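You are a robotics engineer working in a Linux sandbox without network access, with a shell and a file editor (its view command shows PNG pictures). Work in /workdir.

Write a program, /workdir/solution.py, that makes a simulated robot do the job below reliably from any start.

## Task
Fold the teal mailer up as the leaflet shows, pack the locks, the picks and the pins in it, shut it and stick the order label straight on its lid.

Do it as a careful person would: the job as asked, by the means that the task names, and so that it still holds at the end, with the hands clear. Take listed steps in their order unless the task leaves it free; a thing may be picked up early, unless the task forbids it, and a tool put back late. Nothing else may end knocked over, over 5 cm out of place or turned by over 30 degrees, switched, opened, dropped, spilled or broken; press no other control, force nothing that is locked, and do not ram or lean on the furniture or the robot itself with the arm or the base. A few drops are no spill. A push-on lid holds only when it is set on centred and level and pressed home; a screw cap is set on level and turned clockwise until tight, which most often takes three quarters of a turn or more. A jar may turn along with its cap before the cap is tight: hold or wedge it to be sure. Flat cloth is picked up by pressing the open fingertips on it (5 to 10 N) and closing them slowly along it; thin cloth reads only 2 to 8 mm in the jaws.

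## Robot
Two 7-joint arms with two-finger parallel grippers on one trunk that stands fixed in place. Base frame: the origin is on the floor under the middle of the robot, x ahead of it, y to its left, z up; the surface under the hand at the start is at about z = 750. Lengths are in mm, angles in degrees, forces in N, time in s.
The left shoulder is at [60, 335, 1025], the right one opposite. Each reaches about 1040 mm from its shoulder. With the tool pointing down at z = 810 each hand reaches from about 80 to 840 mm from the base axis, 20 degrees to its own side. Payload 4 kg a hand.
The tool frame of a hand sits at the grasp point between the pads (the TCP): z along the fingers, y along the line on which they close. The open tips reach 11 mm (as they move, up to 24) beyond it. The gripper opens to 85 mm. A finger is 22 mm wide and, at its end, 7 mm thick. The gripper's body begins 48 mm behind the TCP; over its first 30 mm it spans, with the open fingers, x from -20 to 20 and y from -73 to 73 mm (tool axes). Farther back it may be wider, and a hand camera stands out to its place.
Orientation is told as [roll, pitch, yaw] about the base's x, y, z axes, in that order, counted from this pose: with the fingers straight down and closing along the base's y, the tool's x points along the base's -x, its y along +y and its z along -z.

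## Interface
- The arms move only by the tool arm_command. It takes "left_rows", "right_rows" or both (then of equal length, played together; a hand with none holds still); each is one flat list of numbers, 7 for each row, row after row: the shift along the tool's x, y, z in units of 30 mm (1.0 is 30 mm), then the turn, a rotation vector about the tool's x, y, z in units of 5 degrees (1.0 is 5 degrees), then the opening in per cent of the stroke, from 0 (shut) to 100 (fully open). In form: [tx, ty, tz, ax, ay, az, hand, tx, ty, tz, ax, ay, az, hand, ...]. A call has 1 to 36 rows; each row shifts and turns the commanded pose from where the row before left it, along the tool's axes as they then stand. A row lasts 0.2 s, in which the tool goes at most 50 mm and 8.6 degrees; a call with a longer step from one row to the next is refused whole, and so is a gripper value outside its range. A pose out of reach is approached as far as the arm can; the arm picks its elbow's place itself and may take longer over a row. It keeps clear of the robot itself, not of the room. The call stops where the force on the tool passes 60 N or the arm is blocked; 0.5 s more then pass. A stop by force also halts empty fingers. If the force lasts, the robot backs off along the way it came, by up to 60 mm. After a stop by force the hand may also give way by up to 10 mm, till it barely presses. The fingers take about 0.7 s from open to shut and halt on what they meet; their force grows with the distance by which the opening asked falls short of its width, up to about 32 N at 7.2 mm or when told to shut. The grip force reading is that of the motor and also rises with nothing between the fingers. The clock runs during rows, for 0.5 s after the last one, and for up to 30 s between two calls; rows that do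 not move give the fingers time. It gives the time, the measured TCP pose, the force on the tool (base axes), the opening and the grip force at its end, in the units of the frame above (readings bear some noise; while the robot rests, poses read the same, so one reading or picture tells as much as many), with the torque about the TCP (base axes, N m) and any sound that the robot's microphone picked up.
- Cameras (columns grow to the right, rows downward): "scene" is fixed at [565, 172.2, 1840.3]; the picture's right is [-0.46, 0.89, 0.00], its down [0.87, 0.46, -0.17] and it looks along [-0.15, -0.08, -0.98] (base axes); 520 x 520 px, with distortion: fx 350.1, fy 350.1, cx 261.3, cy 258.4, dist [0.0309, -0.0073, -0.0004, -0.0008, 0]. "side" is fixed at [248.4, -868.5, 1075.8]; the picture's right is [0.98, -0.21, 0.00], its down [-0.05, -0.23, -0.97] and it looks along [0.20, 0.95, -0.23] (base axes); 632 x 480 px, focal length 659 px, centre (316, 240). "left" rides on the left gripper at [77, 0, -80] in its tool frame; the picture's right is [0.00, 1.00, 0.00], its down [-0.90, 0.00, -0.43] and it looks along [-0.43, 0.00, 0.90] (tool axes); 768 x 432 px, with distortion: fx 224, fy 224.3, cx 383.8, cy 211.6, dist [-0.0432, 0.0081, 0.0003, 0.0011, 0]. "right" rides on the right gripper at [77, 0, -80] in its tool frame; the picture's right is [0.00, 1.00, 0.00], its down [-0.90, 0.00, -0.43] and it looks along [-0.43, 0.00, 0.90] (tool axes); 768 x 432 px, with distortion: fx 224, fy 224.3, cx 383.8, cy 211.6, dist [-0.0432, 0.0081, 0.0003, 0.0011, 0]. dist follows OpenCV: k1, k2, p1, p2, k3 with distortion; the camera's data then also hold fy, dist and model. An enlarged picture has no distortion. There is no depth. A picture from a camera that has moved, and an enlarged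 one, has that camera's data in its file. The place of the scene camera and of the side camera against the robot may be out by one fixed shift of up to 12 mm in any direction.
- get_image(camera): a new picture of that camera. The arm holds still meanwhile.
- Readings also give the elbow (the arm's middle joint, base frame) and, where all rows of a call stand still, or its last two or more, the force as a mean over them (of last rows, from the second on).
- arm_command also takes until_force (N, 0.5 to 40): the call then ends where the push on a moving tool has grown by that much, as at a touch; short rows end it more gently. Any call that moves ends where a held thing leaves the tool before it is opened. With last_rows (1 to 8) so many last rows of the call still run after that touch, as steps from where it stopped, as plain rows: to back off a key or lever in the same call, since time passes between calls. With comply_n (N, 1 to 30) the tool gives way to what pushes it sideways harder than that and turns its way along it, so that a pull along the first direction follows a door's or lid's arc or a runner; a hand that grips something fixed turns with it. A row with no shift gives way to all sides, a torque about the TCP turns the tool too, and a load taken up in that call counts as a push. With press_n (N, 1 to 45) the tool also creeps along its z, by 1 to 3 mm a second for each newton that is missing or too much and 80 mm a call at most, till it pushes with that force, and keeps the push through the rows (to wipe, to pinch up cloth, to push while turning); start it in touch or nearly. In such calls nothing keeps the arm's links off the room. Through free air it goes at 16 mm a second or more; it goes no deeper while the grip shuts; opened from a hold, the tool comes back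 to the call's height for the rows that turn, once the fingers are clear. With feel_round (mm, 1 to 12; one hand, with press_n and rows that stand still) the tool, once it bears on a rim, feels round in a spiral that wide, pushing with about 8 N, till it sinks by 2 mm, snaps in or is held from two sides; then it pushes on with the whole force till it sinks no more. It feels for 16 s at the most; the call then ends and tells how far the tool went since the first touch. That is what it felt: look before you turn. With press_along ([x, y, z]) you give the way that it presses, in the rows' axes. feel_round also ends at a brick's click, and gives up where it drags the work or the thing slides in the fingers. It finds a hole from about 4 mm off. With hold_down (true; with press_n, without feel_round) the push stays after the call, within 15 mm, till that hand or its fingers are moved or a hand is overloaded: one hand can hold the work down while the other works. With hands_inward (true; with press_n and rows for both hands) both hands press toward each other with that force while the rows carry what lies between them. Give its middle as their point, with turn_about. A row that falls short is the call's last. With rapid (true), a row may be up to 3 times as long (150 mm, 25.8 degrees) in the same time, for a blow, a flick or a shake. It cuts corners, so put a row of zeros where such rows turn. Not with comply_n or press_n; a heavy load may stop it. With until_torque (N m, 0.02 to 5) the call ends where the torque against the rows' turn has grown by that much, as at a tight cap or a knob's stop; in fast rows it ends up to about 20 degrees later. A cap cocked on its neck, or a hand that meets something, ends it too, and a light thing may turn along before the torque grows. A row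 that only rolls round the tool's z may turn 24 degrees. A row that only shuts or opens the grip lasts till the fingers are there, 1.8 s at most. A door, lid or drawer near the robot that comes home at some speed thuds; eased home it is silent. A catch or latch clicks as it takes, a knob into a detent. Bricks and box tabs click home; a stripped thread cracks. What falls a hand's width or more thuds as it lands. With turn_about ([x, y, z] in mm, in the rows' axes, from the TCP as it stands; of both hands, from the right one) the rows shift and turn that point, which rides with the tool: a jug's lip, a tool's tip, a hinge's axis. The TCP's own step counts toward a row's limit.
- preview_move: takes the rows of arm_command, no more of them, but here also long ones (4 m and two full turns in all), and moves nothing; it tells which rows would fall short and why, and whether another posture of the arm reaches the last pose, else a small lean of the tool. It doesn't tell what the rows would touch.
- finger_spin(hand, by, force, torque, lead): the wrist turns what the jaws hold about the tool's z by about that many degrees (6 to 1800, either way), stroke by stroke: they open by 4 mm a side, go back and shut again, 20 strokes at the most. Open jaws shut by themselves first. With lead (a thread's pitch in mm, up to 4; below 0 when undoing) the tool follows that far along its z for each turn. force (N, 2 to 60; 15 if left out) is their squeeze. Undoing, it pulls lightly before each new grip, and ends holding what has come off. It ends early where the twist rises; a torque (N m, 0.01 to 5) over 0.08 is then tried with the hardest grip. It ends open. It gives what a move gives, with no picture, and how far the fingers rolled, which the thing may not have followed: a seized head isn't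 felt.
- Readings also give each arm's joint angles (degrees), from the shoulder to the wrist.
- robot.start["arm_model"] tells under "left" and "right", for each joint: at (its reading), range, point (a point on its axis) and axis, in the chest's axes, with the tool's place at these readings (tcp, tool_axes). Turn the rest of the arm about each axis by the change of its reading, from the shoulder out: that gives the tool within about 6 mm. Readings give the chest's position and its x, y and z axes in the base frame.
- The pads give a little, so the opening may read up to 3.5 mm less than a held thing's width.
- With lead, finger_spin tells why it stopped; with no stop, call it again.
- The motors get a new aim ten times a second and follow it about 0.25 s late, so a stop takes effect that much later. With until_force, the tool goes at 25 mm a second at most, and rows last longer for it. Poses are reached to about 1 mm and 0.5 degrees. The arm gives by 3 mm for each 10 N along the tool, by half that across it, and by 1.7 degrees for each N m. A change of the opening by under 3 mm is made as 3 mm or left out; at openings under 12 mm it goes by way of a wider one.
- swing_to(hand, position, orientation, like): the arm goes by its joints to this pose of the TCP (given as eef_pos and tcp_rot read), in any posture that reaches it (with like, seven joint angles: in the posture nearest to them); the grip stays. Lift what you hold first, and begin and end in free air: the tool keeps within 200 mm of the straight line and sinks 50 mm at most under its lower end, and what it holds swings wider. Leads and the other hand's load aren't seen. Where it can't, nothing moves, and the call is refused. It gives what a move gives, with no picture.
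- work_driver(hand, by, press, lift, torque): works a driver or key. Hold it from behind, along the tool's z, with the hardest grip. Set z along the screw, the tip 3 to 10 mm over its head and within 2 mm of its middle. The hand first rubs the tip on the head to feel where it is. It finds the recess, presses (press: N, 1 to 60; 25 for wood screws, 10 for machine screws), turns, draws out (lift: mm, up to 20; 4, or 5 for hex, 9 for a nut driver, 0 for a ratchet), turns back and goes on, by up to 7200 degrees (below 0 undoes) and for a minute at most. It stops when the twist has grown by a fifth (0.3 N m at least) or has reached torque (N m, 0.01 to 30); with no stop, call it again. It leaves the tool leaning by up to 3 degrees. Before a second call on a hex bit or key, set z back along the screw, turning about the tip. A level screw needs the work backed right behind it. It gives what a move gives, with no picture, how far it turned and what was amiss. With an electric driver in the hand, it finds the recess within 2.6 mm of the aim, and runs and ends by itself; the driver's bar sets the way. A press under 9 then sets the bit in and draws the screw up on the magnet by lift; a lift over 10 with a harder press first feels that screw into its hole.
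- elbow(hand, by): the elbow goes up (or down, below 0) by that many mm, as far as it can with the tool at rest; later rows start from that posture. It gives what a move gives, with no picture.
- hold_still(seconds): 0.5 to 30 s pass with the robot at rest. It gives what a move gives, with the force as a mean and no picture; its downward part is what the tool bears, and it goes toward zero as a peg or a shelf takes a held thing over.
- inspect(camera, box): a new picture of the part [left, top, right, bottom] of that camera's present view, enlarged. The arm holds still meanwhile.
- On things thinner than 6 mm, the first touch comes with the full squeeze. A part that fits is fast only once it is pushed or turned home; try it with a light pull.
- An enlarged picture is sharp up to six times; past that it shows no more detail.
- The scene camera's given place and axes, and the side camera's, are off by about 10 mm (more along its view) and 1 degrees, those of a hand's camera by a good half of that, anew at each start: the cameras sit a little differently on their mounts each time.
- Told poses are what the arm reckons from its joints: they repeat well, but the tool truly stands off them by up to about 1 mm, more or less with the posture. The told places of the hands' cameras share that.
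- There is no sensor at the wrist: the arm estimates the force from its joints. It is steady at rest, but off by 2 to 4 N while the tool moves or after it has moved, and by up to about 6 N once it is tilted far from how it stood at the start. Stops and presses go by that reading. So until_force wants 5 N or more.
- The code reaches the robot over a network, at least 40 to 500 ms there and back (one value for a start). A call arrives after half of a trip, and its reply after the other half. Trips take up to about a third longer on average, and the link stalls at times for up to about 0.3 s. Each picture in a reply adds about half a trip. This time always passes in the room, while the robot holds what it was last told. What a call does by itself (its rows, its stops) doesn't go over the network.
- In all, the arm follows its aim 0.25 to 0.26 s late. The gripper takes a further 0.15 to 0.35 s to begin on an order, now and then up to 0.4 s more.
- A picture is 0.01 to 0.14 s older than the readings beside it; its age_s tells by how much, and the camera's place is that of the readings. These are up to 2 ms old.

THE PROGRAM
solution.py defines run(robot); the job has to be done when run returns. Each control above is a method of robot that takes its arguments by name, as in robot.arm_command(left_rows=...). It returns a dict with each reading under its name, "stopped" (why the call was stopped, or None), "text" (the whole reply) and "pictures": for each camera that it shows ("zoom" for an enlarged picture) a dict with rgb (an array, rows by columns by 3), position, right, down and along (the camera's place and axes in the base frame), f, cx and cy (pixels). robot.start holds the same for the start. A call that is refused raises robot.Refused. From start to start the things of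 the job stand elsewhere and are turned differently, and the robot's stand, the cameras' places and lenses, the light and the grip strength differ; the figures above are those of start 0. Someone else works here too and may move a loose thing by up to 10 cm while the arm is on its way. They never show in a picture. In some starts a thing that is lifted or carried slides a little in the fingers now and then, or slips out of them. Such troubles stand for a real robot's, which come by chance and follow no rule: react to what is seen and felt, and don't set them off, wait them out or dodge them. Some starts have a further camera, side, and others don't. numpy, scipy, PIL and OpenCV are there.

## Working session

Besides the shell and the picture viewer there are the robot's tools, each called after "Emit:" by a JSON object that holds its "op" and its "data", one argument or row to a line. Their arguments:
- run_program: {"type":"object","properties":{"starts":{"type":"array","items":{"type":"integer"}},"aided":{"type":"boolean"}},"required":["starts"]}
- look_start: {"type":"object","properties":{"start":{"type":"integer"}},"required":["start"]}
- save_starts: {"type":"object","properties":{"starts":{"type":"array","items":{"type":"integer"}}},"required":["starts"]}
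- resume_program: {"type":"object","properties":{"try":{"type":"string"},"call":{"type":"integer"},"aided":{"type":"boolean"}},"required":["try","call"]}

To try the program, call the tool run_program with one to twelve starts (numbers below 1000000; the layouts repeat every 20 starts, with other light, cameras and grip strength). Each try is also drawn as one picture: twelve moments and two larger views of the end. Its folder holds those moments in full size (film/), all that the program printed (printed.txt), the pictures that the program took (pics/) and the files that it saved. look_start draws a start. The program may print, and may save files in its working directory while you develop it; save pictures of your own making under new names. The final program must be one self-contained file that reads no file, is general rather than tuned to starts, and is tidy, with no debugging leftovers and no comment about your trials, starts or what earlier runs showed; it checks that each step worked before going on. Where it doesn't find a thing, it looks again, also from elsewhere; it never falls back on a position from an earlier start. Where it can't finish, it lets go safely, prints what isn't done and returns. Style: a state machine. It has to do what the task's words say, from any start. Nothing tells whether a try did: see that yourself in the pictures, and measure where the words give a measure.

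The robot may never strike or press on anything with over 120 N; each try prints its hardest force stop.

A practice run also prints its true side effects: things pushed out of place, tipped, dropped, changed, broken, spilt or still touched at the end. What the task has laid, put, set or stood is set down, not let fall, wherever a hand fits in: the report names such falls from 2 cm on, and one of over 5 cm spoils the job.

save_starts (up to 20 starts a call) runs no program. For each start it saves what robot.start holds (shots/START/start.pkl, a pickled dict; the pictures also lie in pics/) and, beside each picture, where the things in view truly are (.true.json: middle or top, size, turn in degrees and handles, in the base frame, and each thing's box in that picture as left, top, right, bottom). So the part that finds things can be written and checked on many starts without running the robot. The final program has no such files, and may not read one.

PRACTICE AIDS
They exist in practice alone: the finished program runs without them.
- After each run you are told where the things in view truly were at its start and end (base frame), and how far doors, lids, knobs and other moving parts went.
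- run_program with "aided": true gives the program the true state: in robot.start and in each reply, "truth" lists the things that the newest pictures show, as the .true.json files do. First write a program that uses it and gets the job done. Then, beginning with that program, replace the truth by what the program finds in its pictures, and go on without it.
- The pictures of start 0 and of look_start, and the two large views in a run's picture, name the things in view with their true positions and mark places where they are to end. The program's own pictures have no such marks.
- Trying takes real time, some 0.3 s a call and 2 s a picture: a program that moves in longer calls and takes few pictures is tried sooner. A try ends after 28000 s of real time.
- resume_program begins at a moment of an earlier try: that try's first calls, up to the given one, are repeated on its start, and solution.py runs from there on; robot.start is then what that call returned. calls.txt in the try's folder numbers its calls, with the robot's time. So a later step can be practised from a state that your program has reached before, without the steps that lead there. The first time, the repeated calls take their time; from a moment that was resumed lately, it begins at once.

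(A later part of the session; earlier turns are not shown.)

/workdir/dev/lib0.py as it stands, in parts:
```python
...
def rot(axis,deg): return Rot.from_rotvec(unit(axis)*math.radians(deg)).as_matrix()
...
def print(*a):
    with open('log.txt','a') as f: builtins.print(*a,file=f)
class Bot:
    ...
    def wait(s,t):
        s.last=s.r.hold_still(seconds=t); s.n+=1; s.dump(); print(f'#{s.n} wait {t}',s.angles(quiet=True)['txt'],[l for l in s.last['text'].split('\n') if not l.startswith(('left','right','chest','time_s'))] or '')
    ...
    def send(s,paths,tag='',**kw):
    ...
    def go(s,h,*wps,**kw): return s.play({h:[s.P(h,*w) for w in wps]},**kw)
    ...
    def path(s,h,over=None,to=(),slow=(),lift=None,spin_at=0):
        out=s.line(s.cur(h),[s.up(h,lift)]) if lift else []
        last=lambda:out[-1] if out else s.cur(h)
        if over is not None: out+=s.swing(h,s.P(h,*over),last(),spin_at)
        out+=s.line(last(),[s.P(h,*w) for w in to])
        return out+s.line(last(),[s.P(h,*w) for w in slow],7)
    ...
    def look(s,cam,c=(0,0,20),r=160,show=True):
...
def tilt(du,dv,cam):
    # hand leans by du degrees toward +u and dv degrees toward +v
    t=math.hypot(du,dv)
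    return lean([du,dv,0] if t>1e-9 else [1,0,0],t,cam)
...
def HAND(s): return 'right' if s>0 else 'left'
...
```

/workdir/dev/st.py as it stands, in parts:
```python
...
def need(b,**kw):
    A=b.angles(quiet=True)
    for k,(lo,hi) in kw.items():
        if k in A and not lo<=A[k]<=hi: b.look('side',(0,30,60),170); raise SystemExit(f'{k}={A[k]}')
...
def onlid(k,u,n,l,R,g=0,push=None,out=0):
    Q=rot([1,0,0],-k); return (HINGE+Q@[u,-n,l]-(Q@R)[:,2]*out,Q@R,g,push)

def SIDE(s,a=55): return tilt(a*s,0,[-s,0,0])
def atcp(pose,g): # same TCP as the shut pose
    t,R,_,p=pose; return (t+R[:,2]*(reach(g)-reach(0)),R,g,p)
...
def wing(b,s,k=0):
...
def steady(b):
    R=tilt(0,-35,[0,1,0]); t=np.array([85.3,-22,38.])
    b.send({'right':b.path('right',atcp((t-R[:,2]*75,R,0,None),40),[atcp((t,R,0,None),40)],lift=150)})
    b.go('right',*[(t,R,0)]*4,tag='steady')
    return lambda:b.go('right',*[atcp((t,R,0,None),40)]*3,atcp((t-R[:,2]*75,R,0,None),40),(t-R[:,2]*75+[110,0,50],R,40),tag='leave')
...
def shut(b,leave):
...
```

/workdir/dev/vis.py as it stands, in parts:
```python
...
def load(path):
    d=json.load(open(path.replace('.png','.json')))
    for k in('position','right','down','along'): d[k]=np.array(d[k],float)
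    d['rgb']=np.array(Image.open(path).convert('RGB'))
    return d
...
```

```bash
cd /workdir; cat dev/st.py; echo ------; cat dev/e7.py; echo -----; cat dev/mk.py; cat dev/log.sh; cat dev/sheet.py
```

```text
def R_(b,h): return b.B.T@b.R[h]
def front(b,top=152):
    RL=tilt(-40,0,[-1,0,0]); RR=tilt(0,1,[0,-1,0]); z=press_z(RL)
    b.send({'left':b.path('left',([-150,0,200],RL)),'right':b.path('right',([60,-120,200],RR))})
    b.send({'left':b.path('left',None,[([30,-5,20],RL)],[([30,-5,z],RL,0,[0,0,-35])]),
            'right':b.path('right',None,[([22,-124,25],RR)],[([22,-124,0],RR,0,[0,0,-2])])})
    F=13
    b.two({'left':[([30,-5,z],RL,0,[0,0,-35]),([30,-5,z],RL,0,[0,-F,-35])],'right':[([22,-117.5,0],RR,0,[0,0,-2])]+[([22,-62.5-55*cosd(a)-1.4*sind(a),53*sind(a)],RR,0,[0,F,pw(a,[(0,-2),(3,4),(20,2),(45,-3)])[0]]) for a in range(0,46,3)]},step=4,tag='lift')
    b.two({'left':[([30,-5,z],RL,0,[0,0,-15]),([30,-5,20],RL),([0,32,20],RL),([0,32,z],RL),([0,32,z],RL,0,[0,-3,-30])],'right':[([22,-125,38],RR),([22,-125,5],RR)]},step=10)
    def at(a):
        if a<=90: return ([22,-51.5-11-1.4-55*cosd(a),max(5,55*sind(a)-15)],RR,0)
        f=pw(a,[(90,3),(134,4),(144,14),(160,14)])[0]
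        return ([22,-51.5-11-1.4*sind(a)-42*cosd(a),1.4-1.4*cosd(a)+42*sind(a)],RR,0,[0,f*sind(a),f*cosd(a)])
    b.go('right',*[at(a) for a in (*range(15,136,8),*np.linspace(135,top,7)[1:])],step=10,tag='over')
    b.wait(5)
    b.go('right',*[at(a) for a in range(top-10,64,-10)],([22,-110,90],RR,0),step=14)
    b.go('left',([0,32,20],RL,0),([-100,32,150],RL,0))
GAM=45
LID=[58.]
def need(b,**kw):
    A=b.angles(quiet=True)
    for k,(lo,hi) in kw.items():
        if k in A and not lo<=A[k]<=hi: b.look('side',(0,30,60),170); raise SystemExit(f'{k}={A[k]}')
def lidgrip(wall,back,push=None,g=0,out=0):
    Q=rot([1,0,0],-back); R=Q@tilt(-GAM,0,[1,0,0])
    return (np.array([0,51.5+55.5*cosd(wall),1.35+55.5*sind(wall)])+Q@[-68,0,LID[0]]-R[:,2]*out,R,g,push)
def back(b):
    H=tilt(10,0,[1,0,0]); hp=np.array([-15,-1,press_z(H)])
    n=unit([-0.33,0.944,0]); RL=lean(n,-1,n); e=np.array([-97,194.5,0])
    b.send({'left':b.path('left',(e+n*18+Z*120,RL),[(e+n*18+Z*20,RL)],[(e+n*18,RL,0,[0,0,-3])]),'right':b.path('right',(hp+Z*100,H),[(hp+Z*15,H)],[(hp,H,0,[0,0,-30])],lift=100)})
    F=9
    def arc(a): return ([-97,107+87.5*cosd(a)+1.4*sind(a),85*sind(a)]+n*11,RL,0,-n*F+Z*pw(a,[(0,-3),(3,1),(20,0),(45,-3)])[0])
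    b.two({'left':[(e+n*11,RL,0,[0,0,-3])]+[arc(a) for a in (*range(0,21,2),*range(23,42,3))],'right':[(hp,H,0,[0,0,-30]),(hp,H,0,n*F-Z*30)]},step=5,tag='lift')
    b.two({'left':[([-100,v,z],tilt(-ln,0,n)) for v,z,ln in ((174,59,3),(162,64,7),(148,68,12),(133,70,16),(118,70,20),(98,68,20))],'right':[(hp,H,0,[0,3,-30])]},step=10)
    G=lidgrip(0,0)[1]
    b.go('left',([-104,150,72],tilt(-20,0,n)),([-110,180,90],tilt(-20,0,n)),([-115,180,130],tilt(-20,0,n)),step=25)
    b.send({'left':b.path('left',([-150,140,120],G,100),[([-150,140,110],G,100),([-84,140,42],G,100)])})
    b.go('left',([-76,122,50],G,70),([-68,110,59],G,30),*[lidgrip(0,0)]*3,step=25,tag='grip')
    b.go('left',lidgrip(0,0,[0,0,-22]),step=4,tag='seat'); LID[0]=b.tip('left')[2]-1.35; print('LID',LID)
    def held(t): return lidgrip(t,pw(t,[(0,0),(30,0),(90,25),(135,28)])[0],[0,*pw(t,[(0,0,1),(45,-2,1),(70,-3,-8),(90,-4,-18),(110,-1,-18),(135,2,-15)])])
    b.go('left',*[held(t) for t in range(10,91,10)],step=10,tag='up')
    b.go('right',(hp+[0,0,20],H),(hp+[60,-10,130],H)); need(b,back=(82,98))
    b.go('left',*[held(t) for t in (100,110,117,123,129,133)],step=10,tag='over'); need(b,back=(122,140))
    b.wait(3)
    b.go('left',*[lidgrip(t,k,[0,0,-16]) for t,k in ((120,34),(105,42),(88,52))],step=10,tag='back'); need(b,back=(82,94))
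def unlid(b):
    b.go('left',lidgrip(88,52),lidgrip(75,52),lidgrip(72,52,None,40),lidgrip(72,52,None,70),lidgrip(72,52,None,70,90),step=25,tag='unlid')
def relid(b,back=40):
    LID[0]=58
    b.send({'left':b.path('left',lidgrip(70,45,None,100,110),[lidgrip(70,45,None,100,10)],lift=120)})
    b.go('left',lidgrip(78,25,None,60,4),lidgrip(88,5,None,25),lidgrip(88,0,None,16),*[lidgrip(88,0)]*3,step=15,tag='relid')
    b.go('left',lidgrip(88,0,[0,-1,-18]),step=4,tag='seat'); LID[0]=b.tip('left')[2]-56.8; print('LID',LID)
    b.go('left',lidgrip(88,back,[0,-1,-16]),tag='lean')
def hold(b,s,lean_=12):
    h=HAND(s); R=tilt(lean_*s,0,[s,0,0]); u=45*s
    b.send({h:b.path(h,([u+20*s,-56,110],R,45),[([u,-56,20],R,45)],[([u,-53,20],R,25),([u,-51.5,20],R,0),([u,-51.5,20],R,0),([u,-51.5,20],R,0),([u,-51.5,20],R,0,[0,0,-4])],lift=110)},tag='hold')
    return lambda F:([u,-51.5,20],R,0,F)
def release(b,s):
    h=HAND(s); R=R_(b,h); u=45*s
    b.go(h,([u,-51.5,20],R,0),([u,-53,20],R,30),([u,-54,20],R,45),([u,-54,20],R,45),([u+20*s,-54,110],R,45),tag='release')
def ear(b,s,f,wall,top,a0=0):
    # f=-1 front, +1 back
    h=HAND(s); ln=40 if f>0 else 20; R=tilt(ln*s,0,[-s,0,0] if f>0 else [s,0,0])
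    up=np.array([0,f*cosd(wall),sind(wall)]); nn=np.array([0,-f*sind(wall),cosd(wall)]); o=np.array([s,0,0.])
    base=np.array([85*s,51.5*f,1.35])+up*(5+11*sind(ln))
    def at(a):
        out=o*sind(a)-nn*cosd(a); rho=1.35+11*abs(out@R[:,0])+7*abs(out@R[:,1])
        p=base+33*(o*cosd(a)+nn*sind(a))+out*rho; p[2]=max(p[2],6+11*sind(ln))
        return (p,R)
    p=at(a0)[0]+[4*s,f*16,0]
    b.send({h:b.path(h,(p-R[:,2]*110,R),[(p,R)],lift=110)})
    b.go(h,*[at(a) for a in np.linspace(a0,top,14)],step=12,tag='ear')
    b.wait(3)
    b.go(h,*[at(a) for a in np.linspace(top,75,5)[1:]],(at(75)[0]-R[:,2]*60,R),step=20)
def side(b,s,holder):
    h=HAND(s); o=HAND(-s); RL=tilt(-s,0,[-s,0,0]); V=-25; F=6
    b.send({h:b.path(h,([222*s,V,110],RL),[([222*s,V,20],RL)],[([222*s,V,0],RL,0,[0,0,-3])],lift=110)})
    def arc(a): return ([s*(147+57.5*cosd(a)+1.4*sind(a)+11),V,55*sind(a)],RL,0,[-s*F,0,pw(a,[(0,-3),(3,1),(20,0),(45,-2)])[0]])
    b.two({h:[([215.5*s,V,0],RL,0,[0,0,-3])]+[arc(a) for a in range(0,43,3)],o:[holder([0,0,-14]),holder([s*F,0,-14])]},step=4,tag='lift')
    b.two({h:[([u*s,V,z],RL) for u,z in ((190,38),(178,39),(166,39),(154,39))],o:[holder([0,0,-14])]},step=10)
    G=tilt(0,0,[0,1,0]); V=-12
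    b.send({h:b.path(h,None,[([205*s,-25,42],RL),([205*s,-25,80],RL)])})
    b.send({h:b.path(h,([175*s,V,80],G,75),[([175*s,V,80],G,75),([175*s,V,26],G,75)],[([160*s,V,26],G,45),([149*s,V,26],G,15),([148*s,V,26],G,0),([148*s,V,26],G,0),([148*s,V,26],G,0)])},tag='grip')
    def held(t): return ([s*(88+55.4*cosd(t)+pw(t,[(0,4.6),(90,0)])[0]),V,1.35+55.4*sind(t)+pw(t,[(0,24.6),(90,26)])[0]],G)
    b.go(h,*[held(t) for t in range(10,91,10)],step=10,tag='outer')
    b.go(h,(held(70)[0],G,0),(held(60)[0],G,50),(held(55)[0],G,70),([125*s,V,115],G,70),step=25)
def roll(b,s,V=-12,look=False):
    h=HAND(s)
    def jaw(lean_,op,u,z):
        R=tilt(s*lean_,0,[0,1,0]); across=np.array([-s*cosd(lean_),0,sind(lean_)])
        return (np.array([s*u,V,z])+across*op/2,R,op/0.85)
    b.send({h:b.path(h,jaw(0,45,215,125),[jaw(30,45,215,100),jaw(30,45,205,50)],lift=125)})
    for seg in ([(30,45,150,48),(30,45,120,47),(30,45,92,46),(20,42,91,40),(10,40,91,34),(0,38,91,28)],[(0,25,92,26),(0,15,91,25)]):
        b.go(h,*[jaw(*k) for k in seg],step=9,tag=str(seg[-1]))
        if look: b.look('side',(s*80,0,50),100,show=False)
def pinch(b,s,V=-12):
    h=HAND(s); R=tilt(0,0,[0,1,0]); u=85.3*s
    b.send({h:b.path(h,([u,V,85],R,45),[([u,V,85],R,45),([u,V,85],R,45),([u,V,28],R,45)],[([u,V,28],R,25),([u,V,28],R,0),([u,V,28],R,0),([u,V,28],R,0),([u,V,28],R,0,[0,0,-8])],lift=80)},tag='pinch')
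def jaw(s,lean_,op,u,z,V=-12,g=None,push=None):
    R=tilt(s*lean_,0,[0,1,0]); across=np.array([-s*cosd(lean_),0,sind(lean_)])
    tip=np.array([s*u,V,z])+across*op/2
    if g is None: return (tip,R,op/0.85,push)
    return (tip+R[:,2]*(reach(g)-reach(op/0.85)),R,g,push)

def lock(b,s,V=-12):
    h=HAND(s); R=tilt(0,0,[0,1,0]); u=85.3*s; g=7.5/.85
    b.go(h,jaw(s,0,7.5,91,28),jaw(s,0,7.5,89.1,28),*[([u,V,28],R,g)]*3,tag='shut')
    for i in range(5):
        z=b.tip(h)[2]
        if z<14: break
        b.go(h,([u,V,z],R,g,[0,0,-44]),step=3,tag='drag')
    z=b.tip(h)[2]
    b.go(h,([u,V,z],R,g),([u,V,z],R,20),([u,V,z],R,45),([u,V,z],R,45),([u,V,z],R,45),([u,V,z],R,45),([u,V,80],R,45),([u,V,80],R,0),([u,V,80],R,0),([u,V,80],R,0),([u,V,80],R,0),tag='off')
    b.go(h,([u,V,64],R,0),([u,V,58,],R,0,[0,0,-20]),step=3)
    b.go(h,([u,V,80],R,0))
def unpinch(b,s,V=-12):
    h=HAND(s); R=tilt(0,0,[0,1,0]); u=85.3*s
    b.go(h,([u,V,28],R,0),*[([u,V,28],R,45)]*4,([u,V,90],R,45),([u+100*s,V-30,170],R,45),tag='unpinch')
def pack(b,name,c,yaw,w,u,ln,slide=0):
    h='left'; c=b.B.T@(np.array(c,float)-b.o); a=b.B.T@np.array([cosd(yaw),sind(yaw),0])
    away=b.B.T@(b.o+b.B@c-[60,335,0]); a=a if a[:2]@away[:2]>0 else -a
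    R=lean(-a,15,a); tip=c+[0,0,-2]+a*2; g=(w+18)/.85; gs=(w-2)/.85
    b.send({h:b.path(h,(tip+Z*110,R,g),[(tip+Z*20,R,g)],[(tip,R,g)],lift=120)},tag='reach')
    hold=lambda t,R:(t+R[:,2]*(reach(gs)-reach(w/.85)),R,gs)
    b.go(h,*[hold(tip,R)]*3,tag='grip'); print(b.last['left_opening'],b.last['left_finger_force'])
    Q=rot([0,1,0],ln); Rp=Q@lean([0,-1,0],15,[0,1,0]); t=np.array([u+np.sign(u)*(w/2*(cosd(ln)-1)-8*abs(sind(ln))),4,2.7+1+8*cosd(ln)+w/2*abs(sind(ln))])+Q@[0,2,-2]
    b.send({h:b.path(h,hold(t+[-slide,-20,110],Rp),[hold(t+[-slide,-8,60],Rp),hold(t+[-slide,0,20],Rp)],[hold(t+[-slide,0,1],Rp),hold(t,Rp)],lift=125)},tag='place')
    go=(w+6)/.85
    b.go(h,*[(t,Rp,go)]*3,(t-Rp[:,2]*25,Rp,go),(t-Rp[:,2]*25+[0,-10,90],Rp,go),step=20,tag='off')
HINGE=np.array([0,52.5,56.8])
def onlid(k,u,n,l,R,g=0,push=None,out=0):
    Q=rot([1,0,0],-k); return (HINGE+Q@[u,-n,l]-(Q@R)[:,2]*out,Q@R,g,push)

def SIDE(s,a=55): return tilt(a*s,0,[-s,0,0])
def atcp(pose,g): # same TCP as the shut pose
    t,R,_,p=pose; return (t+R[:,2]*(reach(g)-reach(0)),R,g,p)
def takelid(b,k0=28):
    G=SIDE(-1,45); f=lambda k,out=0:onlid(k,-68,0,54,G,0,None,out)
    b.send({'left':b.path('left',atcp(f(k0,90),100),[atcp(f(k0),100)],lift=120)})
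    b.go('left',*[f(k0)]*5,f(k0/2),f(0),tag='lid')
def tuck(b,top=145):
    R=tilt(0,0,[0,1,0])
    def at(a):
        n=32*sind(a)+1.4*-cosd(a)+pw(a,[(0,-11),(70,-11),(110,11),(180,11)])[0]
        return onlid(0,25,n,100+32*cosd(a)+1.4*sind(a),R)
    b.send({'right':b.path('right',onlid(0,25,-35,175,R),[onlid(0,25,-30,132,R)],lift=230)})
    b.go('right',*[at(a) for a in np.linspace(0,top,12)],step=12,tag='tuck'); b.look('side',(0,50,130),100); b.wait(2)
    b.go('right',*[at(a) for a in (130,110,90)],onlid(0,25,30,170,R),onlid(0,130,0,170,R),step=20,tag='off')

def wing(b,s,k=0):
    h=HAND(s); R=SIDE(s)
    at=lambda n,d,op:onlid(k,s*(77.5+d+6),n-op/2,46+max(d,0)*.3,R,op/.85)
    if s>0: b.send({h:b.path(h,at(-30,90,0),[at(-25,28,0)])})
    else:
        G=SIDE(-1,45); f=lambda out:onlid(0,-68,0,54,G,0,None,out)
        b.go(h,*[atcp(f(0),60)]*4,atcp(f(75),60),tag='let'); b.go(h,at(-45,70,0),at(-45,70,0),at(-45,70,0),at(-45,28,0))
    b.go(h,*[at(n,d,0) for n,d in ((-9,28),(8,28),(22,20))],step=12,tag='push')
    b.go(h,*[at(n,d,0) for n,d in ((32,8),(32,-4),(28,-14))],step=12,tag='push')
    b.go(h,at(28,-4,0),at(28,36,0),*[at(30,36,54)]*3,step=20,tag='back')
    b.go(h,*[at(*k) for k in ((30,12,50),(29,0,44),(26,-14,36),(19,-24,26),(14,-30,16.5),(14,-30,16.5))],step=10,tag='die')
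    b.wait(2.5)
    b.go(h,at(18,-26,24),at(22,-15,32),at(24,0,38),at(24,20,40),at(24,70,40),at(0,130,40),step=15,tag='off')
def steady(b):
    R=tilt(0,-35,[0,1,0]); t=np.array([85.3,-22,38.])
    b.send({'right':b.path('right',atcp((t-R[:,2]*75,R,0,None),40),[atcp((t,R,0,None),40)],lift=150)})
    b.go('right',*[(t,R,0)]*4,tag='steady')
    return lambda:b.go('right',*[atcp((t,R,0,None),40)]*3,atcp((t-R[:,2]*75,R,0,None),40),(t-R[:,2]*75+[110,0,50],R,40),tag='leave')
def fork(A,ln,op,push=None):
    c=A+np.array([cosd(ln),-sind(ln)])*op/2
    return ([-15,HINGE[1]-c[0],HINGE[2]+c[1]],tilt(0,-ln,[-1,0,0]),op/.85,push)
def lidpt(beta,l=75): return np.array([l*cosd(beta)-1.35*sind(beta),l*sind(beta)+1.35*cosd(beta)])
def vee(beta,th,d=24):
    A=lidpt(beta); a=beta-th; Bp=np.array([100*cosd(beta)+d*cosd(a)-1.35*sind(a),100*sind(beta)+d*sind(a)+1.35*cosd(a)])
    return fork(A,math.degrees(math.atan2(A[1]-Bp[1],Bp[0]-A[0])),np.linalg.norm(Bp-A))
def shut(b,leave):
    b.send({'left':b.path('left',fork(np.array([-35,150]),0,85),[fork(np.array([-35,72]),0,85)],lift=210)})
    b.go('left',*[fork(lidpt(k),0,85) for k in (105,95,85,75,65)],step=10,tag='65')
    leave()
    b.go('left',*[fork(lidpt(k),0,85) for k in (55,45,35)],step=10,tag='35')
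    b.go('left',fork(lidpt(35),2,60),fork(lidpt(35),2,48),vee(35,80),vee(35,97),vee(35,114),vee(35,114),step=5,tag='tuck'); b.look('side',(0,0,60),120)
    b.go('left',vee(28,114),vee(19,112),step=5,tag='in'); b.look('side',(0,0,60),120)
    b.go('left',fork(lidpt(17),18,36),fork(lidpt(17),16,48),fork(lidpt(14),16,64),fork(lidpt(7),22,64),fork(lidpt(0),25,64),step=6,tag='0'); b.look('side',(0,0,60),120)
    b.go('left',fork(lidpt(0),25,64,[0,0,-15]),step=2)
    b.go('left',fork(lidpt(0),25,64,[0,0,-30]),step=2); b.look('side',(0,0,60),120)
    b.go('left',fork(lidpt(0)+[0,80],25,85)); b.wait(3); b.look('side',(0,0,60),120)
------
def run(robot):
    b=Bot(robot)
    leave=steady(b)
    wing(b,-1); need(b,Llid_wing=(75,110))
    shut(b,leave)
-----
import sys,pickle,glob,json
n=int(sys.argv[2]); st=pickle.load(open(f'/workdir/shots/{n}/start.pkl','rb'))
c={k:[p['position'].tolist(),p['right'].tolist(),p['down'].tolist(),p['along'].tolist(),p['f'],p['cx'],p['cy']] for k,p in st['pictures'].items() if k in('scene','side')}
res=None
if len(sys.argv)>3:
    d=glob.glob(f'/workdir/runs/{int(sys.argv[3]):03d}_*')[0]
    res=[r for r in map(json.loads,open(d+'/state.txt')) if r['n']<=int(sys.argv[4])][-1]; assert res['n']==int(sys.argv[4]),res['n']
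src=open('/workdir/dev/lib0.py').read()+f"CAMS={{k:[np.array(x) for x in v] for k,v in {c!r}.items()}}\nRESUME={res!r}\nARM={st['arm_model']!r}\n"+open('/workdir/dev/st.py').read()+open(f'/workdir/dev/{sys.argv[1]}.py').read()
open('/workdir/solution.py','w').write(src)
#!/bin/bash
d=$(ls -dt /workdir/runs/*/ | head -1); cat $d/log.txt 2>/dev/null | cut -c1-${1:-220}; tail -5 $d/printed.txt | cut -c1-300
import sys,glob,os
from PIL import Image, ImageDraw
run=sys.argv[1]
d=sorted(glob.glob('/workdir/runs/*'),key=os.path.getmtime)[-1] if run=='l' else sorted(glob.glob(f'/workdir/runs/{int(run):03d}_*'))[0]
fs=[f for f in sorted(glob.glob(d+'/pics/*.png')) if not os.path.basename(f).startswith('000')]
w=int(sys.argv[2]) if len(sys.argv)>2 else 480
if len(sys.argv)>3:
    sel=sys.argv[3]
    if ':' in sel: fs=eval(f'fs[{sel}]')
    elif sel[0].isalpha(): fs=[f for f in fs if sel in f.split('/')[-1]]
    else: fs=[f for f in fs if str(int(os.path.basename(f).split('_')[0])) in sel.split(',')]
nc=min(len(fs),max(1,1600//w)); ims=[]
for f in fs:
    im=Image.open(f).convert('RGB'); k=min(w/im.width,0.76*w/im.height); im=im.resize((int(im.width*k),int(im.height*k)),Image.LANCZOS)
    ImageDraw.Draw(im).text((3,3),os.path.basename(f)[:-4],fill=(255,0,0)); ims.append(im)
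h=max(i.height for i in ims)
W=Image.new('RGB',(nc*w,h*((len(ims)+nc-1)//nc)))
for i,im in enumerate(ims): W.paste(im,((i%nc)*w,(i//nc)*h))
W.save('/tmp/a.png'); print(d,len(fs),W.size)
```

View /workdir/start0/pics/000_scene.png

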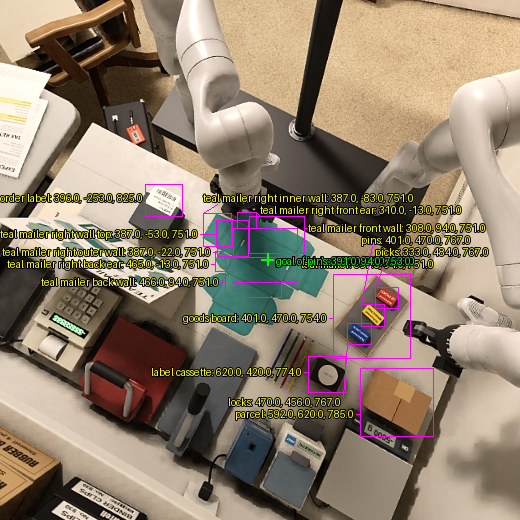

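```bash
cd /workdir; ls runs | tail -15; ls runs/044_start0 runs/044_start0/pics runs/044_start0/film; cat runs/044_start0/log.txt | cut -c1-200; cat runs/044_start0/printed.txt | cut -c1-400 | tail -40
```

```text
030_start0
031_start0
032_start0
033_start0
034_start0
035_start0
036_start0
037_start0
038_start0
039_start0
040_start0
041_start0
042_start0
043_start0
044_start0
runs/044_start0:
calls.txt
film
film.png
log.txt
pics
printed.txt
solution.py
state.txt

runs/044_start0/film:
00_283s.png
01_298s.png
02_298s.png
03_316s.png
04_336s.png
05_356s.png
06_356s.png
07_378s.png
08_401s.png
09_425s.png
10_425s.png
11_440s.png

runs/044_start0/pics:
198_zoom.json
198_zoom.png
201_zoom.json
201_zoom.png
203_zoom.json
203_zoom.png
206_zoom.json
206_zoom.png
209_zoom.json
209_zoom.png
#136  r[84 -22 39] | Lwall_top=92 Rback_ear=89 Rfront_ear=89 Rinner=91 Rlid_wing=87 Router=90 Rwall_top=88 box(-3,2,2) -0deg tilt 1 lid=-1 tuck_flap=81
#137 steady r[83 -22 38] F(-4 -1 -0) op9.5 | Rinner=92 box(-2,2,2) -0deg tilt 1
#138 let l[-123 52 167] | Rback_ear=90 back=91 box(-1,2,2) -0deg front=89
#139  l[-111 97 111] | Lback_ear=89 front=90
#140 push l[-104 30 109] F(1 4 1) | Lback_ear=90 Llid_wing=10 Rfront_ear=90 box(-1,1,2) 1deg
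#141 push l[-70 24 104] F(-1 2 4) | Llid_wing=2 box(0,0,2) 1deg
#142 back l[-119 50 113] | Llid_wing=9 box(-1,0,2) 1deg
#143 die l[-53 46 102] F(0 3 4) | Llid_wing=5 box(-1,1,2) -0deg lid=33
#144 wait 2.5 Rfront_ear=89 
#145 off l[-213 72 142] | lid=7 tuck_flap=80
#146  l[-15 44 129] F(2 1 3) | Llid_wing=1 Rinner=93 box(-1,2,2) -0deg lid=13 tuck_flap=118
#147 65 l[-15 -21 125] | box(-1,1,2) -0deg lid=23 tuck_flap=81
#148 leave r[195 -64 150] | Lfront_ear=89 Linner=87 Rwall_top=87 box(-1,-1,1) -0deg lid=22
#149 35 l[-15 -51 101] F(2 3 2) | Llid_wing=-1 Louter=90 Rlid_wing=88 box(-1,-3,1) -0deg lid=51
#150 tuck l[-15 -22 96] F(2 -0 3) | Llid_wing=-2 box(-1,-1,1) -0deg lid=52 tuck_flap=117
#152 in l[-15 -31 74] F(2 3 4) op39.2 | Linner=84 Llid_wing=-8 Lwall_top=95 box(-1,3,2) -0deg lid=66 tuck_flap=104
#153    Llid_wing=-10 box(0,2,2) -0deg lid=68 tuck_flap=110
#154 0 l[-15 -52 46] F(2 1 6) op65.2 | Llid_wing=-23 Louter=89 Rlid_wing=89 box(-2,-3,1) -0deg front=89 lid=86 tuck_flap=93
#156  l[-16 -53 42] d4 F(1 1 14) op66.4 | Llid_wing=-25 lid=89 tuck_flap=91
#157  l[-16 -54 38] d7 F(2 -1 17) op66.8 | Llid_wing=-54 box(-2,-4,1) -0deg lid=91 tuck_flap=88
#158    Llid_wing=-56 lid=92
#159  l[-16 -62 119] | Llid_wing=-26 Louter=90 Rlid_wing=88 box(-4,-6,2) -0deg lid=70 tuck_flap=103
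#160 wait 3  
```

```bash
cd /workdir; python3 - <<'E'
import json
t=json.load(open('shots/0/pics/000_scene.true.json')) if False else None
import glob
f=glob.glob('shots/0/**/*scene*.true.json',recursive=True)[0]
t=json.load(open(f))
t=t if isinstance(t,list) else t.get('things',t)
for x in t:
    if 'lid' in x['name'] or 'tuck' in x['name'] or x['name']=='teal mailer' or 'label' in x['name'] or 'goal' in x['name']: print(json.dumps(x)[:420])
E
cat >> dev/st.py <<'E'

def holdwing(b,s=1):
    h=HAND(s); R=tilt(0,-50,[0,1,0]); t=onlid(0,s*79,22,52,R)[0]
    b.send({h:b.path(h,atcp((t-R[:,2]*70,R,0,None),35),[atcp((t,R,0,None),35)],lift=150)})
    b.go(h,*[(t,R,0)]*4,tag='holdwing')
    return lambda:b.go(h,*[atcp((t,R,0,None),35)]*3,atcp((t-R[:,2]*75,R,0,None),35),(t-R[:,2]*75+[110*s,0,50],R,35),tag='leave')
E
cat > dev/e7.py <<'E'
def run(robot):
    b=Bot(robot)
    leave=holdwing(b); b.look('side',(0,30,100),130)
    wing(b,-1); need(b,Llid_wing=(75,110))
    leave()
    leave=steady(b)
    shut(b,leave)
E
python3 dev/mk.py e7 0 43 135
```

```text
{"name": "teal mailer", "centre": [387.0, 94.0, 751.0], "size": [176.0, 103.0, 3.0], "yaw": -90.0, "tilt": 0, "foot_top_z": [750.0, 753.0], "box": [233, 228, 297, 282]}
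{"name": "order label", "centre": [396.0, -253.0, 825.0], "size": [90.0, 66.0, 0.0], "yaw": -89.0, "tilt": 0, "foot_top_z": [825.0, 826.0], "box": [145, 184, 182, 216]}
{"name": "label cassette", "centre": [620.0, 420.0, 774.0], "size": [86.0, 72.0, 48.0], "yaw": -90.0, "tilt": 0, "foot_top_z": [750.0, 798.0], "box": [308, 356, 345, 392]}
```

Emit:
{"op": "resume_program", "data": {
  "try": "043_start0",
  "call": 135,
  "aided": true
}}

```text
start 0: the program crashed; ended at 402 s after 12 calls; force stops 0; side effects: order box right dust is still touched; picture: runs/045_start0/film.png
truly, at the start (base frame, mm): teal mailer middle [387.0, 94.0, 751.0], turned -90.0 degrees; locks middle [470.0, 456.0, 767.0], turned -99.0 degrees; teal mailer inside top [391.0, 94.0, 753.0], turned -90.0 degrees; picks middle [333.0, 484.0, 767.0], turned -97.0 degrees; pins middle [401.0, 470.0, 767.0], turned -106.0 degrees; order label middle [396.0, -253.0, 825.0], turned -89.0 degrees; goods board middle [401.0, 470.0, 754.0], turned -102.0 degrees; teal mailer right outer wall middle [387.0, -22.0, 751.0], turned to -0.0 degrees (shut 90.0, open 0.0); parcel middle [592.0, 620.0, 785.0], turned -90.0 degrees; teal mailer right front ear middle [310.0, -13.0, 751.0], turned to -0.0 degrees (shut 90.0, open 0.0); teal mailer right wall top middle [387.0, -53.0, 751.0], turned to -0.0 degrees (shut 90.0, open 0.0); teal mailer front wall middle [308.0, 94.0, 751.0], turned to 0.0 degrees (shut 90.0, open 0.0); teal mailer right back ear middle [465.0, -13.0, 751.0], turned to 0.0 degrees (shut 90.0, open 0.0); teal mailer back wall middle [466.0, 94.0, 751.0], turned to -0.0 degrees (shut 90.0, open 0.0); teal mailer right inner wall middle [387.0, -83.0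, 751.0], turned to -0.0 degrees (shut 90.0, open 0.0); label cassette middle [620.0, 420.0, 774.0], turned -90.0 degrees
truly, at the end (base frame, mm): teal mailer middle [362.0, 73.0, 752.0], turned -73.0 degrees; locks middle [349.0, 115.0, 761.0], turned -163.0 degrees; picks middle [371.0, 23.0, 761.0], turned -163.0 degrees; order label middle [396.0, -253.0, 825.0], turned -89.0 degrees; teal mailer right lid wing middle [414.0, 14.0, 858.0], turned to 107.2 degrees (shut 90.0, open 0.0); teal mailer right wall top middle [387.0, -9.0, 807.0], turned to 88.1 degrees (shut 90.0, open 0.0); teal mailer tuck flap middle [388.0, 81.0, 911.0], turned to 80.7 degrees (shut 90.0, open 0.0); teal mailer lid middle [411.0, 88.0, 857.0], turned to -1.8 degrees (shut 90.0, open 0.0); teal mailer right outer wall middle [389.0, -12.0, 780.0], turned to 89.5 degrees (shut 90.0, open 0.0); teal mailer back wall middle [411.0, 88.0, 780.0], turned to 91.0 degrees (shut 90.0, open 0.0); teal mailer front wall middle [313.0, 57.0, 779.0], turned to 89.5 degrees (shut 90.0, open 0.0); teal mailer left wall top middle [337.0, 154.0, 807.0], turned to 91.9 degrees (shut 90.0, open 0.0); teal mailer left lid wing middle [381.0, 180.0, 858.0], turned to 1.5 degrees (shut 90.0, open 0.0); teal mailer left inner wall middle [338.0, 150.0, 780.0], turned to 87.4 degrees (shut 90.0, open 0.0); teal mailer left back ear middle [364.0, 162.0, 778.0], turned to 89.4 degrees (shut 90.0, open 0.0); teal mailer left outer wall middle [336.0, 157.0, 780.0], turned to 89.5 degrees (shut 90.0, open 0.0)
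truly, parts that move: teal mailer right outer wall turns from 90 (shut) to 0 (open) degrees: -0 at the start, -0 to 89.5 on the way, 89.5 at the end; teal mailer right front ear turns from 90 (shut) to 0 (open) degrees: -0 at the start, -0 to -0 on the way, -0 at the end; teal mailer right wall top turns from 90 (shut) to 0 (open) degrees: -0 at the start, -0 to 88.1 on the way, 88.1 at the end; teal mailer front wall turns from 90 (shut) to 0 (open) degrees: 0 at the start, 0 to 89.5 on the way, 89.5 at the end; teal mailer right back ear turns from 90 (shut) to 0 (open) degrees: 0 at the start, 0 to 0 on the way, 0 at the end; teal mailer back wall turns from 90 (shut) to 0 (open) degrees: -0 at the start, -0 to 91 on the way, 91 at the end; teal mailer right inner wall turns from 90 (shut) to 0 (open) degrees: -0 at the start, -0 to 91.2 on the way, 91.2 at the end; teal mailer left lid wing turns from 90 (shut) to 0 (open) degrees: -0.3 at the start, -0.3 to 4.2 on the way, 1.5 at the end
Llid_wing=1.5
```

```bash
cd /workdir; dev/log.sh; python3 dev/sheet.py l 520
```

```text
#136  r[78 30 109] F(-1 -3 -1) | Linner=87 Louter=90 Lwall_top=92 Rinner=91 Rlid_wing=87 Router=90 Rwall_top=88 back=91 box(-3,2,2) -0deg tilt 1 front=89 lid=-1 tuck_flap=81
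#137 holdwing r[76 29 109] d3 F(-5 -3 -1) op3.2 | Rlid_wing=89 box(-1,1,2) -0deg tilt 1
#138    Lback_ear=89
#139 let l[-123 52 167] | box(2,2,2) -1deg
#140  l[-111 96 111] F(0 2 3) | box(1,3,2) -1deg
#141 push l[-103 30 109] F(2 3 3) | Llid_wing=3 Rlid_wing=100 box(12,-11,2) 10deg lid=-2
#142 push l[-70 23 104] F(-1 1 3) | Llid_wing=4 Rlid_wing=107 box(21,-18,2) 17deg lid=-1
#143 back l[-119 49 114] F(0 2 3) | Llid_wing=2 box(20,-18,2) 17deg front=90 lid=-2
#144 die l[-53 46 103] F(0 2 3) | box(20,-19,2) 17deg
#145 wait 2.5  
#146 off l[-213 72 142] F(3 0 2) | 
Llid_wing=1.5
/workdir/runs/045_start0 2 (1040, 394)
```

```bash
cd /workdir; python3 - <<'E'
s=open('dev/st.py').read()
s+='''
def onwing(s,phi,d,l,gam,k=0,g=0,out=0):
    Q=rot([0,0,1],-s*phi); R=Q@SIDE(s,gam); p=np.array([s*77.5,0,l])+Q@[s*d,0,0]
    return onlid(k,p[0],-p[1],p[2],R,g,None,out)
def wing2(b,s,k=0):
    h=HAND(s); R=SIDE(s)
    at=lambda n,d,op:onlid(k,s*(77.5+d+6),n-op/2,46+max(d,0)*.3,R,op/.85)
    f=onlid(0,-68,0,54,SIDE(-1,45),0)
    b.go(h,*[atcp(f,20)]*3,atcp(onwing(s,0,20,50,50),20),*[onwing(s,0,20,50,50)]*3,tag='regrip')
    b.go(h,*[onwing(s,a,20,50,50) for a in range(0,106,7)],tag='turn')
    b.go(h,*[atcp(onwing(s,a,20,50,50),40) for a in (90,75,60)],atcp(onwing(s,60,20,50,50,out=55),40),at(30,45,54),at(30,36,54),tag='let')
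    b.go(h,*[at(*k) for k in ((30,12,50),(29,0,44),(26,-14,36),(19,-24,26),(14,-30,16.5),(14,-30,16.5))],step=10,tag='die')
    b.wait(2.5)
    b.go(h,at(18,-26,24),at(22,-15,32),at(24,0,38),at(24,20,40),at(24,70,40),at(0,130,40),step=15,tag='off')
'''
open('dev/st.py','w').write(s)
E
cat > dev/e7.py <<'E'
def run(robot):
    b=Bot(robot)
    R=tilt(0,-35,[0,1,0]); t=np.array([85.3,-22,38.])
    leave=lambda:b.go('right',*[atcp((t,R,0,None),40)]*3,atcp((t-R[:,2]*75,R,0,None),40),(t-R[:,2]*75+[110,0,50],R,40),tag='leave')
    wing2(b,-1); need(b,Llid_wing=(75,110))
    shut(b,leave)
E
python3 dev/mk.py e7 0 44 137
```

```text
(no output)
```

Emit:
{"op": "resume_program", "data": {
  "try": "044_start0",
  "call": 137,
  "aided": true
}}

```text
start 0: the program crashed; ended at 385 s after 2 calls; force stops 0; side effects: order box left dust is still touched; order box right side is still touched; order box right inner is still touched; picture: runs/046_start0/film.png
truly, at the start (base frame, mm): teal mailer middle [387.0, 94.0, 751.0], turned -90.0 degrees; locks middle [470.0, 456.0, 767.0], turned -99.0 degrees; teal mailer inside top [391.0, 94.0, 753.0], turned -90.0 degrees; picks middle [333.0, 484.0, 767.0], turned -97.0 degrees; pins middle [401.0, 470.0, 767.0], turned -106.0 degrees; order label middle [396.0, -253.0, 825.0], turned -89.0 degrees; goods board middle [401.0, 470.0, 754.0], turned -102.0 degrees; teal mailer right outer wall middle [387.0, -22.0, 751.0], turned to -0.0 degrees (shut 90.0, open 0.0); parcel middle [592.0, 620.0, 785.0], turned -90.0 degrees; teal mailer right front ear middle [310.0, -13.0, 751.0], turned to -0.0 degrees (shut 90.0, open 0.0); teal mailer right wall top middle [387.0, -53.0, 751.0], turned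 to -0.0 degrees (shut 90.0, open 0.0); teal mailer front wall middle [308.0, 94.0, 751.0], turned to 0.0 degrees (shut 90.0, open 0.0); teal mailer right back ear middle [465.0, -13.0, 751.0], turned to 0.0 degrees (shut 90.0, open 0.0); teal mailer back wall middle [466.0, 94.0, 751.0], turned to -0.0 degrees (shut 90.0, open 0.0); teal mailer right inner wall middle [387.0, -83.0, 751.0], turned to -0.0 degrees (shut 90.0, open 0.0); label cassette middle [620.0, 420.0, 774.0], turned -90.0 degrees
truly, at the end (base frame, mm): teal mailer middle [383.0, 94.0, 752.0], turned -90.0 degrees; locks middle [384.0, 137.0, 761.0], turned -179.0 degrees; teal mailer inside top [387.0, 94.0, 753.0], turned -90.0 degrees; picks middle [382.0, 42.0, 761.0], turned -179.0 degrees; pins middle [383.0, 90.0, 761.0], turned -179.0 degrees; order label middle [396.0, -253.0, 825.0], turned -89.0 degrees; teal mailer left lid wing middle [423.0, 187.0, 858.0], turned to 33.7 degrees (shut 90.0, open 0.0); teal mailer right wall top middle [382.0, 8.0, 807.0], turned to 88.2 degrees (shut 90.0, open 0.0); teal mailer right inner wall middle [383.0, 12.0, 780.0], turned to 92.3 degrees (shut 90.0, open 0.0); teal mailer right outer wall middle [383.0, 5.0, 779.0], turned to 89.6 degrees (shut 90.0, open 0.0); teal mailer left wall top middle [382.0, 179.0, 807.0], turned to 91.9 degrees (shut 90.0, open 0.0); teal mailer right lid wing middle [414.0, 16.0, 858.0], turned to 87.3 degrees (shut 90.0, open 0.0); teal mailer front wall middle [331.0, 94.0, 779.0], turned to 89.5 degrees (shut 90.0, open 0.0); teal mailer left back ear middle [411.0, 179.0, 778.0], turned to 89.4 degrees (shut 90.0, open 0.0); teal mailer left outer wall middle [383.0, 182.0, 779.0], turned to 89.5 degrees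 (shut 90.0, open 0.0); teal mailer left inner wall middle [383.0, 175.0, 780.0], turned to 87.4 degrees (shut 90.0, open 0.0)
truly, parts that move: teal mailer right outer wall turns from 90 (shut) to 0 (open) degrees: -0 at the start, -0 to 89.7 on the way, 89.6 at the end; teal mailer right front ear turns from 90 (shut) to 0 (open) degrees: -0 at the start, -0 to -0 on the way, -0 at the end; teal mailer right wall top turns from 90 (shut) to 0 (open) degrees: -0 at the start, -0 to 88.2 on the way, 88.2 at the end; teal mailer front wall turns from 90 (shut) to 0 (open) degrees: 0 at the start, 0 to 89.5 on the way, 89.5 at the end; teal mailer right back ear turns from 90 (shut) to 0 (open) degrees: 0 at the start, 0 to 0 on the way, 0 at the end; teal mailer back wall turns from 90 (shut) to 0 (open) degrees: -0 at the start, -0 to 90.7 on the way, 90.5 at the end; teal mailer right inner wall turns from 90 (shut) to 0 (open) degrees: -0 at the start, -0 to 92.3 on the way, 92.3 at the end; teal mailer left lid wing turns from 90 (shut) to 0 (open) degrees: -0.3 at the start, -0.5 to 33.7 on the way, 33.7 at the end
off path
```

```bash
cd /workdir; dev/log.sh; python3 dev/sheet.py l 520
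```

```text
#138 regrip l[-97 52 107] op2.9 | Linner=87 Louter=90 Lwall_top=92 Rinner=92 Rlid_wing=87 Router=90 Rwall_top=88 back=91 box(-1,2,2) -0deg front=90 lid=-1 tuck_flap=81
   TEXT ['left hand out of reach, approached as far as the arm can: row 7 (row 7: joint 4 at its end (1 is at the shoulder); short by 5.0 mm and 7.0 degrees)']
#139 turn l[-94 42 107] d23 71deg op2.9 | Llid_wing=34 back=90
time_s: 385.3
left_eef_pos: [412.6, 202.3, 872.5]
left_tcp_rot: [0.2, 49.9, 124.2]
left_wrist_force: [1.4, -0.5, 1.7]
left_wrist_torque: [0.16, 0.55, -0.29]
left_opening: 2.9
left_finger_force: 26.6
left_joint angles: [-63.2, 61.0, -74.1, 144.9, -37.4, -17.8, 109.7]
left_elbow: [216.0, 660.0, 1234.0]
left hand out of reach, approached as far as the arm can: row 7 (row 7: joint 4 at its end (1 is at the shoulder); short by 5.0 mm and 7.0 degrees)
right_eef_pos: [345.2, 8.7, 808.2]
right_tcp_rot: [-0.1, 34.6, -179.9]
right_wrist_force: [-1.6, 0.5, 0.1]
right_wrist_torque: [0.02, -0.18, -0.26]
right_opening: 9.5
right_finger_force: 31.7
right_joint angles: [61.5, 38.3, -14.2, 123.8, -96.4, -41.6, 31.6]
right_elbow: [188.8, -105.1, 1355.9]
left joints allow a turn about the tool's z of: [170.0, -320.0]
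chest position: [-0.0, -0.1, 1025.0]
chest axes: [[1.0, 0.0, 0.0], [0.0, 1.0, 0.0], [0.0, 0.0, 1.0]]
off pathTraceback (most recent call last):
  File "/workdir/dev/sheet.py", line 16, in <module>
    h=max(i.height for i in ims)
ValueError: max() iterable argument is empty
```

```bash
cd /workdir; cat >> dev/st.py <<'E'

def tuckhold(b,u=5):
    R=tilt(0,0,[1,0,0])
    at=lambda n,l,op:onlid(0,u,n-op/2,l,R,op/.85)
    b.send({'right':b.path('right',at(32,150,45),[at(32,118,45)],lift=210)})
    b.go('right',*[at(*k) for k in ((32,100,42),(29,88,36),(22,78,26),(14,72,17),(8,70,10))],step=8,tag='die')
    f=onlid(0,u,1.4,69,R); b.go('right',*[f]*3,tag='flat')
    def leave():
        b.go('right',*[at(*k) for k in ((12,71,15),(22,78,26),(29,88,36),(32,100,42),(32,150,45))],step=12,tag='off')
        b.go('right',onlid(0,130,20,170,R,50))
    return leave
E
cat > dev/e7.py <<'E'
def run(robot):
    b=Bot(robot)
    leave=tuckhold(b); b.look('side',(0,30,100),130)
    wing(b,-1); need(b,Llid_wing=(75,110))
    leave(); b.look('side',(0,30,100),130)
    shut(b,lambda:0)
E
python3 dev/mk.py e7 0 43 135
```

```text
(no output)
```

Emit:
{"op": "resume_program", "data": {
  "try": "043_start0",
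  "call": 135,
  "aided": true
}}

```text
start 0: the program crashed; ended at 405 s after 12 calls; force stops 0; side effects: order box lid is still touched; order box flap is still touched; picture: runs/047_start0/film.png
truly, at the start (base frame, mm): teal mailer middle [387.0, 94.0, 751.0], turned -90.0 degrees; locks middle [470.0, 456.0, 767.0], turned -99.0 degrees; teal mailer inside top [391.0, 94.0, 753.0], turned -90.0 degrees; picks middle [333.0, 484.0, 767.0], turned -97.0 degrees; pins middle [401.0, 470.0, 767.0], turned -106.0 degrees; order label middle [396.0, -253.0, 825.0], turned -89.0 degrees; goods board middle [401.0, 470.0, 754.0], turned -102.0 degrees; teal mailer right outer wall middle [387.0, -22.0, 751.0], turned to -0.0 degrees (shut 90.0, open 0.0); parcel middle [592.0, 620.0, 785.0], turned -90.0 degrees; teal mailer right front ear middle [310.0, -13.0, 751.0], turned to -0.0 degrees (shut 90.0, open 0.0); teal mailer right wall top middle [387.0, -53.0, 751.0], turned to -0.0 degrees (shut 90.0, open 0.0); teal mailer front wall middle [308.0, 94.0, 751.0], turned to 0.0 degrees (shut 90.0, open 0.0); teal mailer right back ear middle [465.0, -13.0, 751.0], turned to 0.0 degrees (shut 90.0, open 0.0); teal mailer back wall middle [466.0, 94.0, 751.0], turned to -0.0 degrees (shut 90.0, open 0.0); teal mailer right inner wall middle [387.0, -83.0, 751.0], turned to -0.0 degrees (shut 90.0, open 0.0); label cassette middle [620.0, 420.0, 774.0], turned -90.0 degrees
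truly, at the end (base frame, mm): teal mailer middle [393.0, 98.0, 752.0], turned -90.0 degrees; locks middle [388.0, 134.0, 761.0], turned -174.0 degrees; teal mailer inside top [397.0, 98.0, 753.0], turned -90.0 degrees; picks middle [389.0, 39.0, 761.0], turned 177.0 degrees; pins middle [391.0, 87.0, 761.0], turned -175.0 degrees; order label middle [396.0, -253.0, 825.0], turned -89.0 degrees; teal mailer tuck flap middle [432.0, 98.0, 881.0], turned to 172.0 degrees (shut 90.0, open 0.0); teal mailer lid middle [438.0, 98.0, 856.0], turned to 6.6 degrees (shut 90.0, open 0.0); teal mailer left lid wing middle [425.0, 189.0, 855.0], turned to 44.4 degrees (shut 90.0, open 0.0); teal mailer right lid wing middle [418.0, 20.0, 854.0], turned to 87.1 degrees (shut 90.0, open 0.0); teal mailer left wall top middle [393.0, 183.0, 806.0], turned to 91.8 degrees (shut 90.0, open 0.0); teal mailer left back ear middle [422.0, 183.0, 778.0], turned to 89.4 degrees (shut 90.0, open 0.0); teal mailer left outer wall middle [393.0, 186.0, 779.0], turned to 89.5 degrees (shut 90.0, open 0.0); teal mailer left inner wall middle [393.0, 179.0, 780.0], turned to 87.4 degrees (shut 90.0, open 0.0); teal mailer back wall middle [444.0, 98.0, 779.0], turned to 90.1 degrees (shut 90.0, open 0.0); teal mailer right wall top middle [392.0, 13.0, 807.0], turned to 88.0 degrees (shut 90.0, open 0.0)
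truly, parts that move: teal mailer right outer wall turns from 90 (shut) to 0 (open) degrees: -0 at the start, -0 to 89.5 on the way, 89.5 at the end; teal mailer right front ear turns from 90 (shut) to 0 (open) degrees: -0 at the start, -0 to -0 on the way, -0 at the end; teal mailer right wall top turns from 90 (shut) to 0 (open) degrees: -0 at the start, -0 to 88.1 on the way, 88 at the end; teal mailer front wall turns from 90 (shut) to 0 (open) degrees: 0 at the start, 0 to 89.5 on the way, 89.5 at the end; teal mailer right back ear turns from 90 (shut) to 0 (open) degrees: 0 at the start, 0 to 0 on the way, 0 at the end; teal mailer back wall turns from 90 (shut) to 0 (open) degrees: -0 at the start, -0 to 91.4 on the way, 90.1 at the end; teal mailer right inner wall turns from 90 (shut) to 0 (open) degrees: -0 at the start, -0 to 91.2 on the way, 91.2 at the end; teal mailer left lid wing turns from 90 (shut) to 0 (open) degrees: -0.3 at the start, -1.3 to 93.9 on the way, 44.4 at the end
off path
```

```bash
cd /workdir; dev/log.sh; python3 dev/sheet.py l 520
```

```text
#136  r[4 43 175] | Linner=87 Louter=90 Lwall_top=92 Rinner=91 Rlid_wing=87 Router=90 Rwall_top=88 back=91 box(-3,2,2) -0deg tilt 1 front=89 lid=-1 tuck_flap=81
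#137 die r[3 48 132] d6 F(1 -6 11) op14.8 | back=90 box(-3,2,2) -0deg tuck_flap=152
#138 flat r[3 49 132] d7 F(3 -8 15) op14.8 | box(-3,2,3) 1deg tilt 1 lid=1
#139    Lback_ear=89
#140 let l[-123 52 166] F(3 1 2) | Llid_wing=-1 back=91 box(-48,17,26) 2deg tilt 16 lid=9 tuck_flap=172
#141  l[-111 97 111] F(2 0 4) | Llid_wing=1 box(-43,18,22) 2deg tilt 14
#142 push l[-107 35 108] d6 F(-4 10 2) | Lback_ear=90 Llid_wing=34 box(-28,3,19) 13deg tilt 11 front=90 lid=7
#143 push l[-82 30 99] d14 F(-23 4 -1) | Llid_wing=81 box(1,-0,12) 14deg tilt 7 lid=-2
#144 back l[-119 49 114] F(1 1 3) | Lback_ear=89 Llid_wing=44 box(-4,4,1) -0deg lid=-1
#145 die l[-67 49 103] d14 F(-28 -5 4) op45.5 | Llid_wing=94 back=90 box(9,10,14) -4deg tilt 14 lid=20
#146 wait 2.5 box(9,10,13) -4deg tilt 14 
#147 off l[-123 49 115] d98 F(3 -0 2) STOP stopped in row 7 (left hand): the held thing left the tool; the commanded pose is now the measured o | Llid_wing=44 box(-5,12,2) -0deg lid=7
time_s: 405.2
left_eef_pos: [429.6, 234.2, 877.5]
left_tcp_rot: [0.3, 55.0, 90.1]
left_wrist_force: [0.0, -3.0, 1.8]
left_wrist_torque: [0.37, 0.15, -0.01]
left_opening: 38.3
left_finger_force: 0.1
left_joint angles: [-59.8, 59.6, -59.0, 113.8, -8.1, 41.5, 109.3]
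left_elbow: [234.1, 646.0, 1242.0]
right_eef_pos: [433.4, 89.1, 901.8]
right_tcp_rot: [-0.1, 0.6, 89.9]
right_wrist_force: [-0.2, 0.4, 1.1]
right_wrist_torque: [-0.04, -0.01, -0.11]
right_opening: 6.5
right_finger_force: 31.8
right_joint angles: [53.1, 41.2, 8.6, 73.5, -5.6, 66.1, -134.3]
right_elbow: [230.9, -111.1, 1341.0]
left joints allow a turn about the tool's z of: [140.0, -340.0]
chest position: [-0.0, -0.1, 1025.0]
chest axes: [[1.0, 0.0, 0.0], [0.0, 1.0, 0.0], [0.0, 0.0, 1.0]]
stopped in row 7 (left hand): the held thing left the tool; the commanded pose is now the measured one
off path
/workdir/runs/047_start0 1 (520, 394)
```

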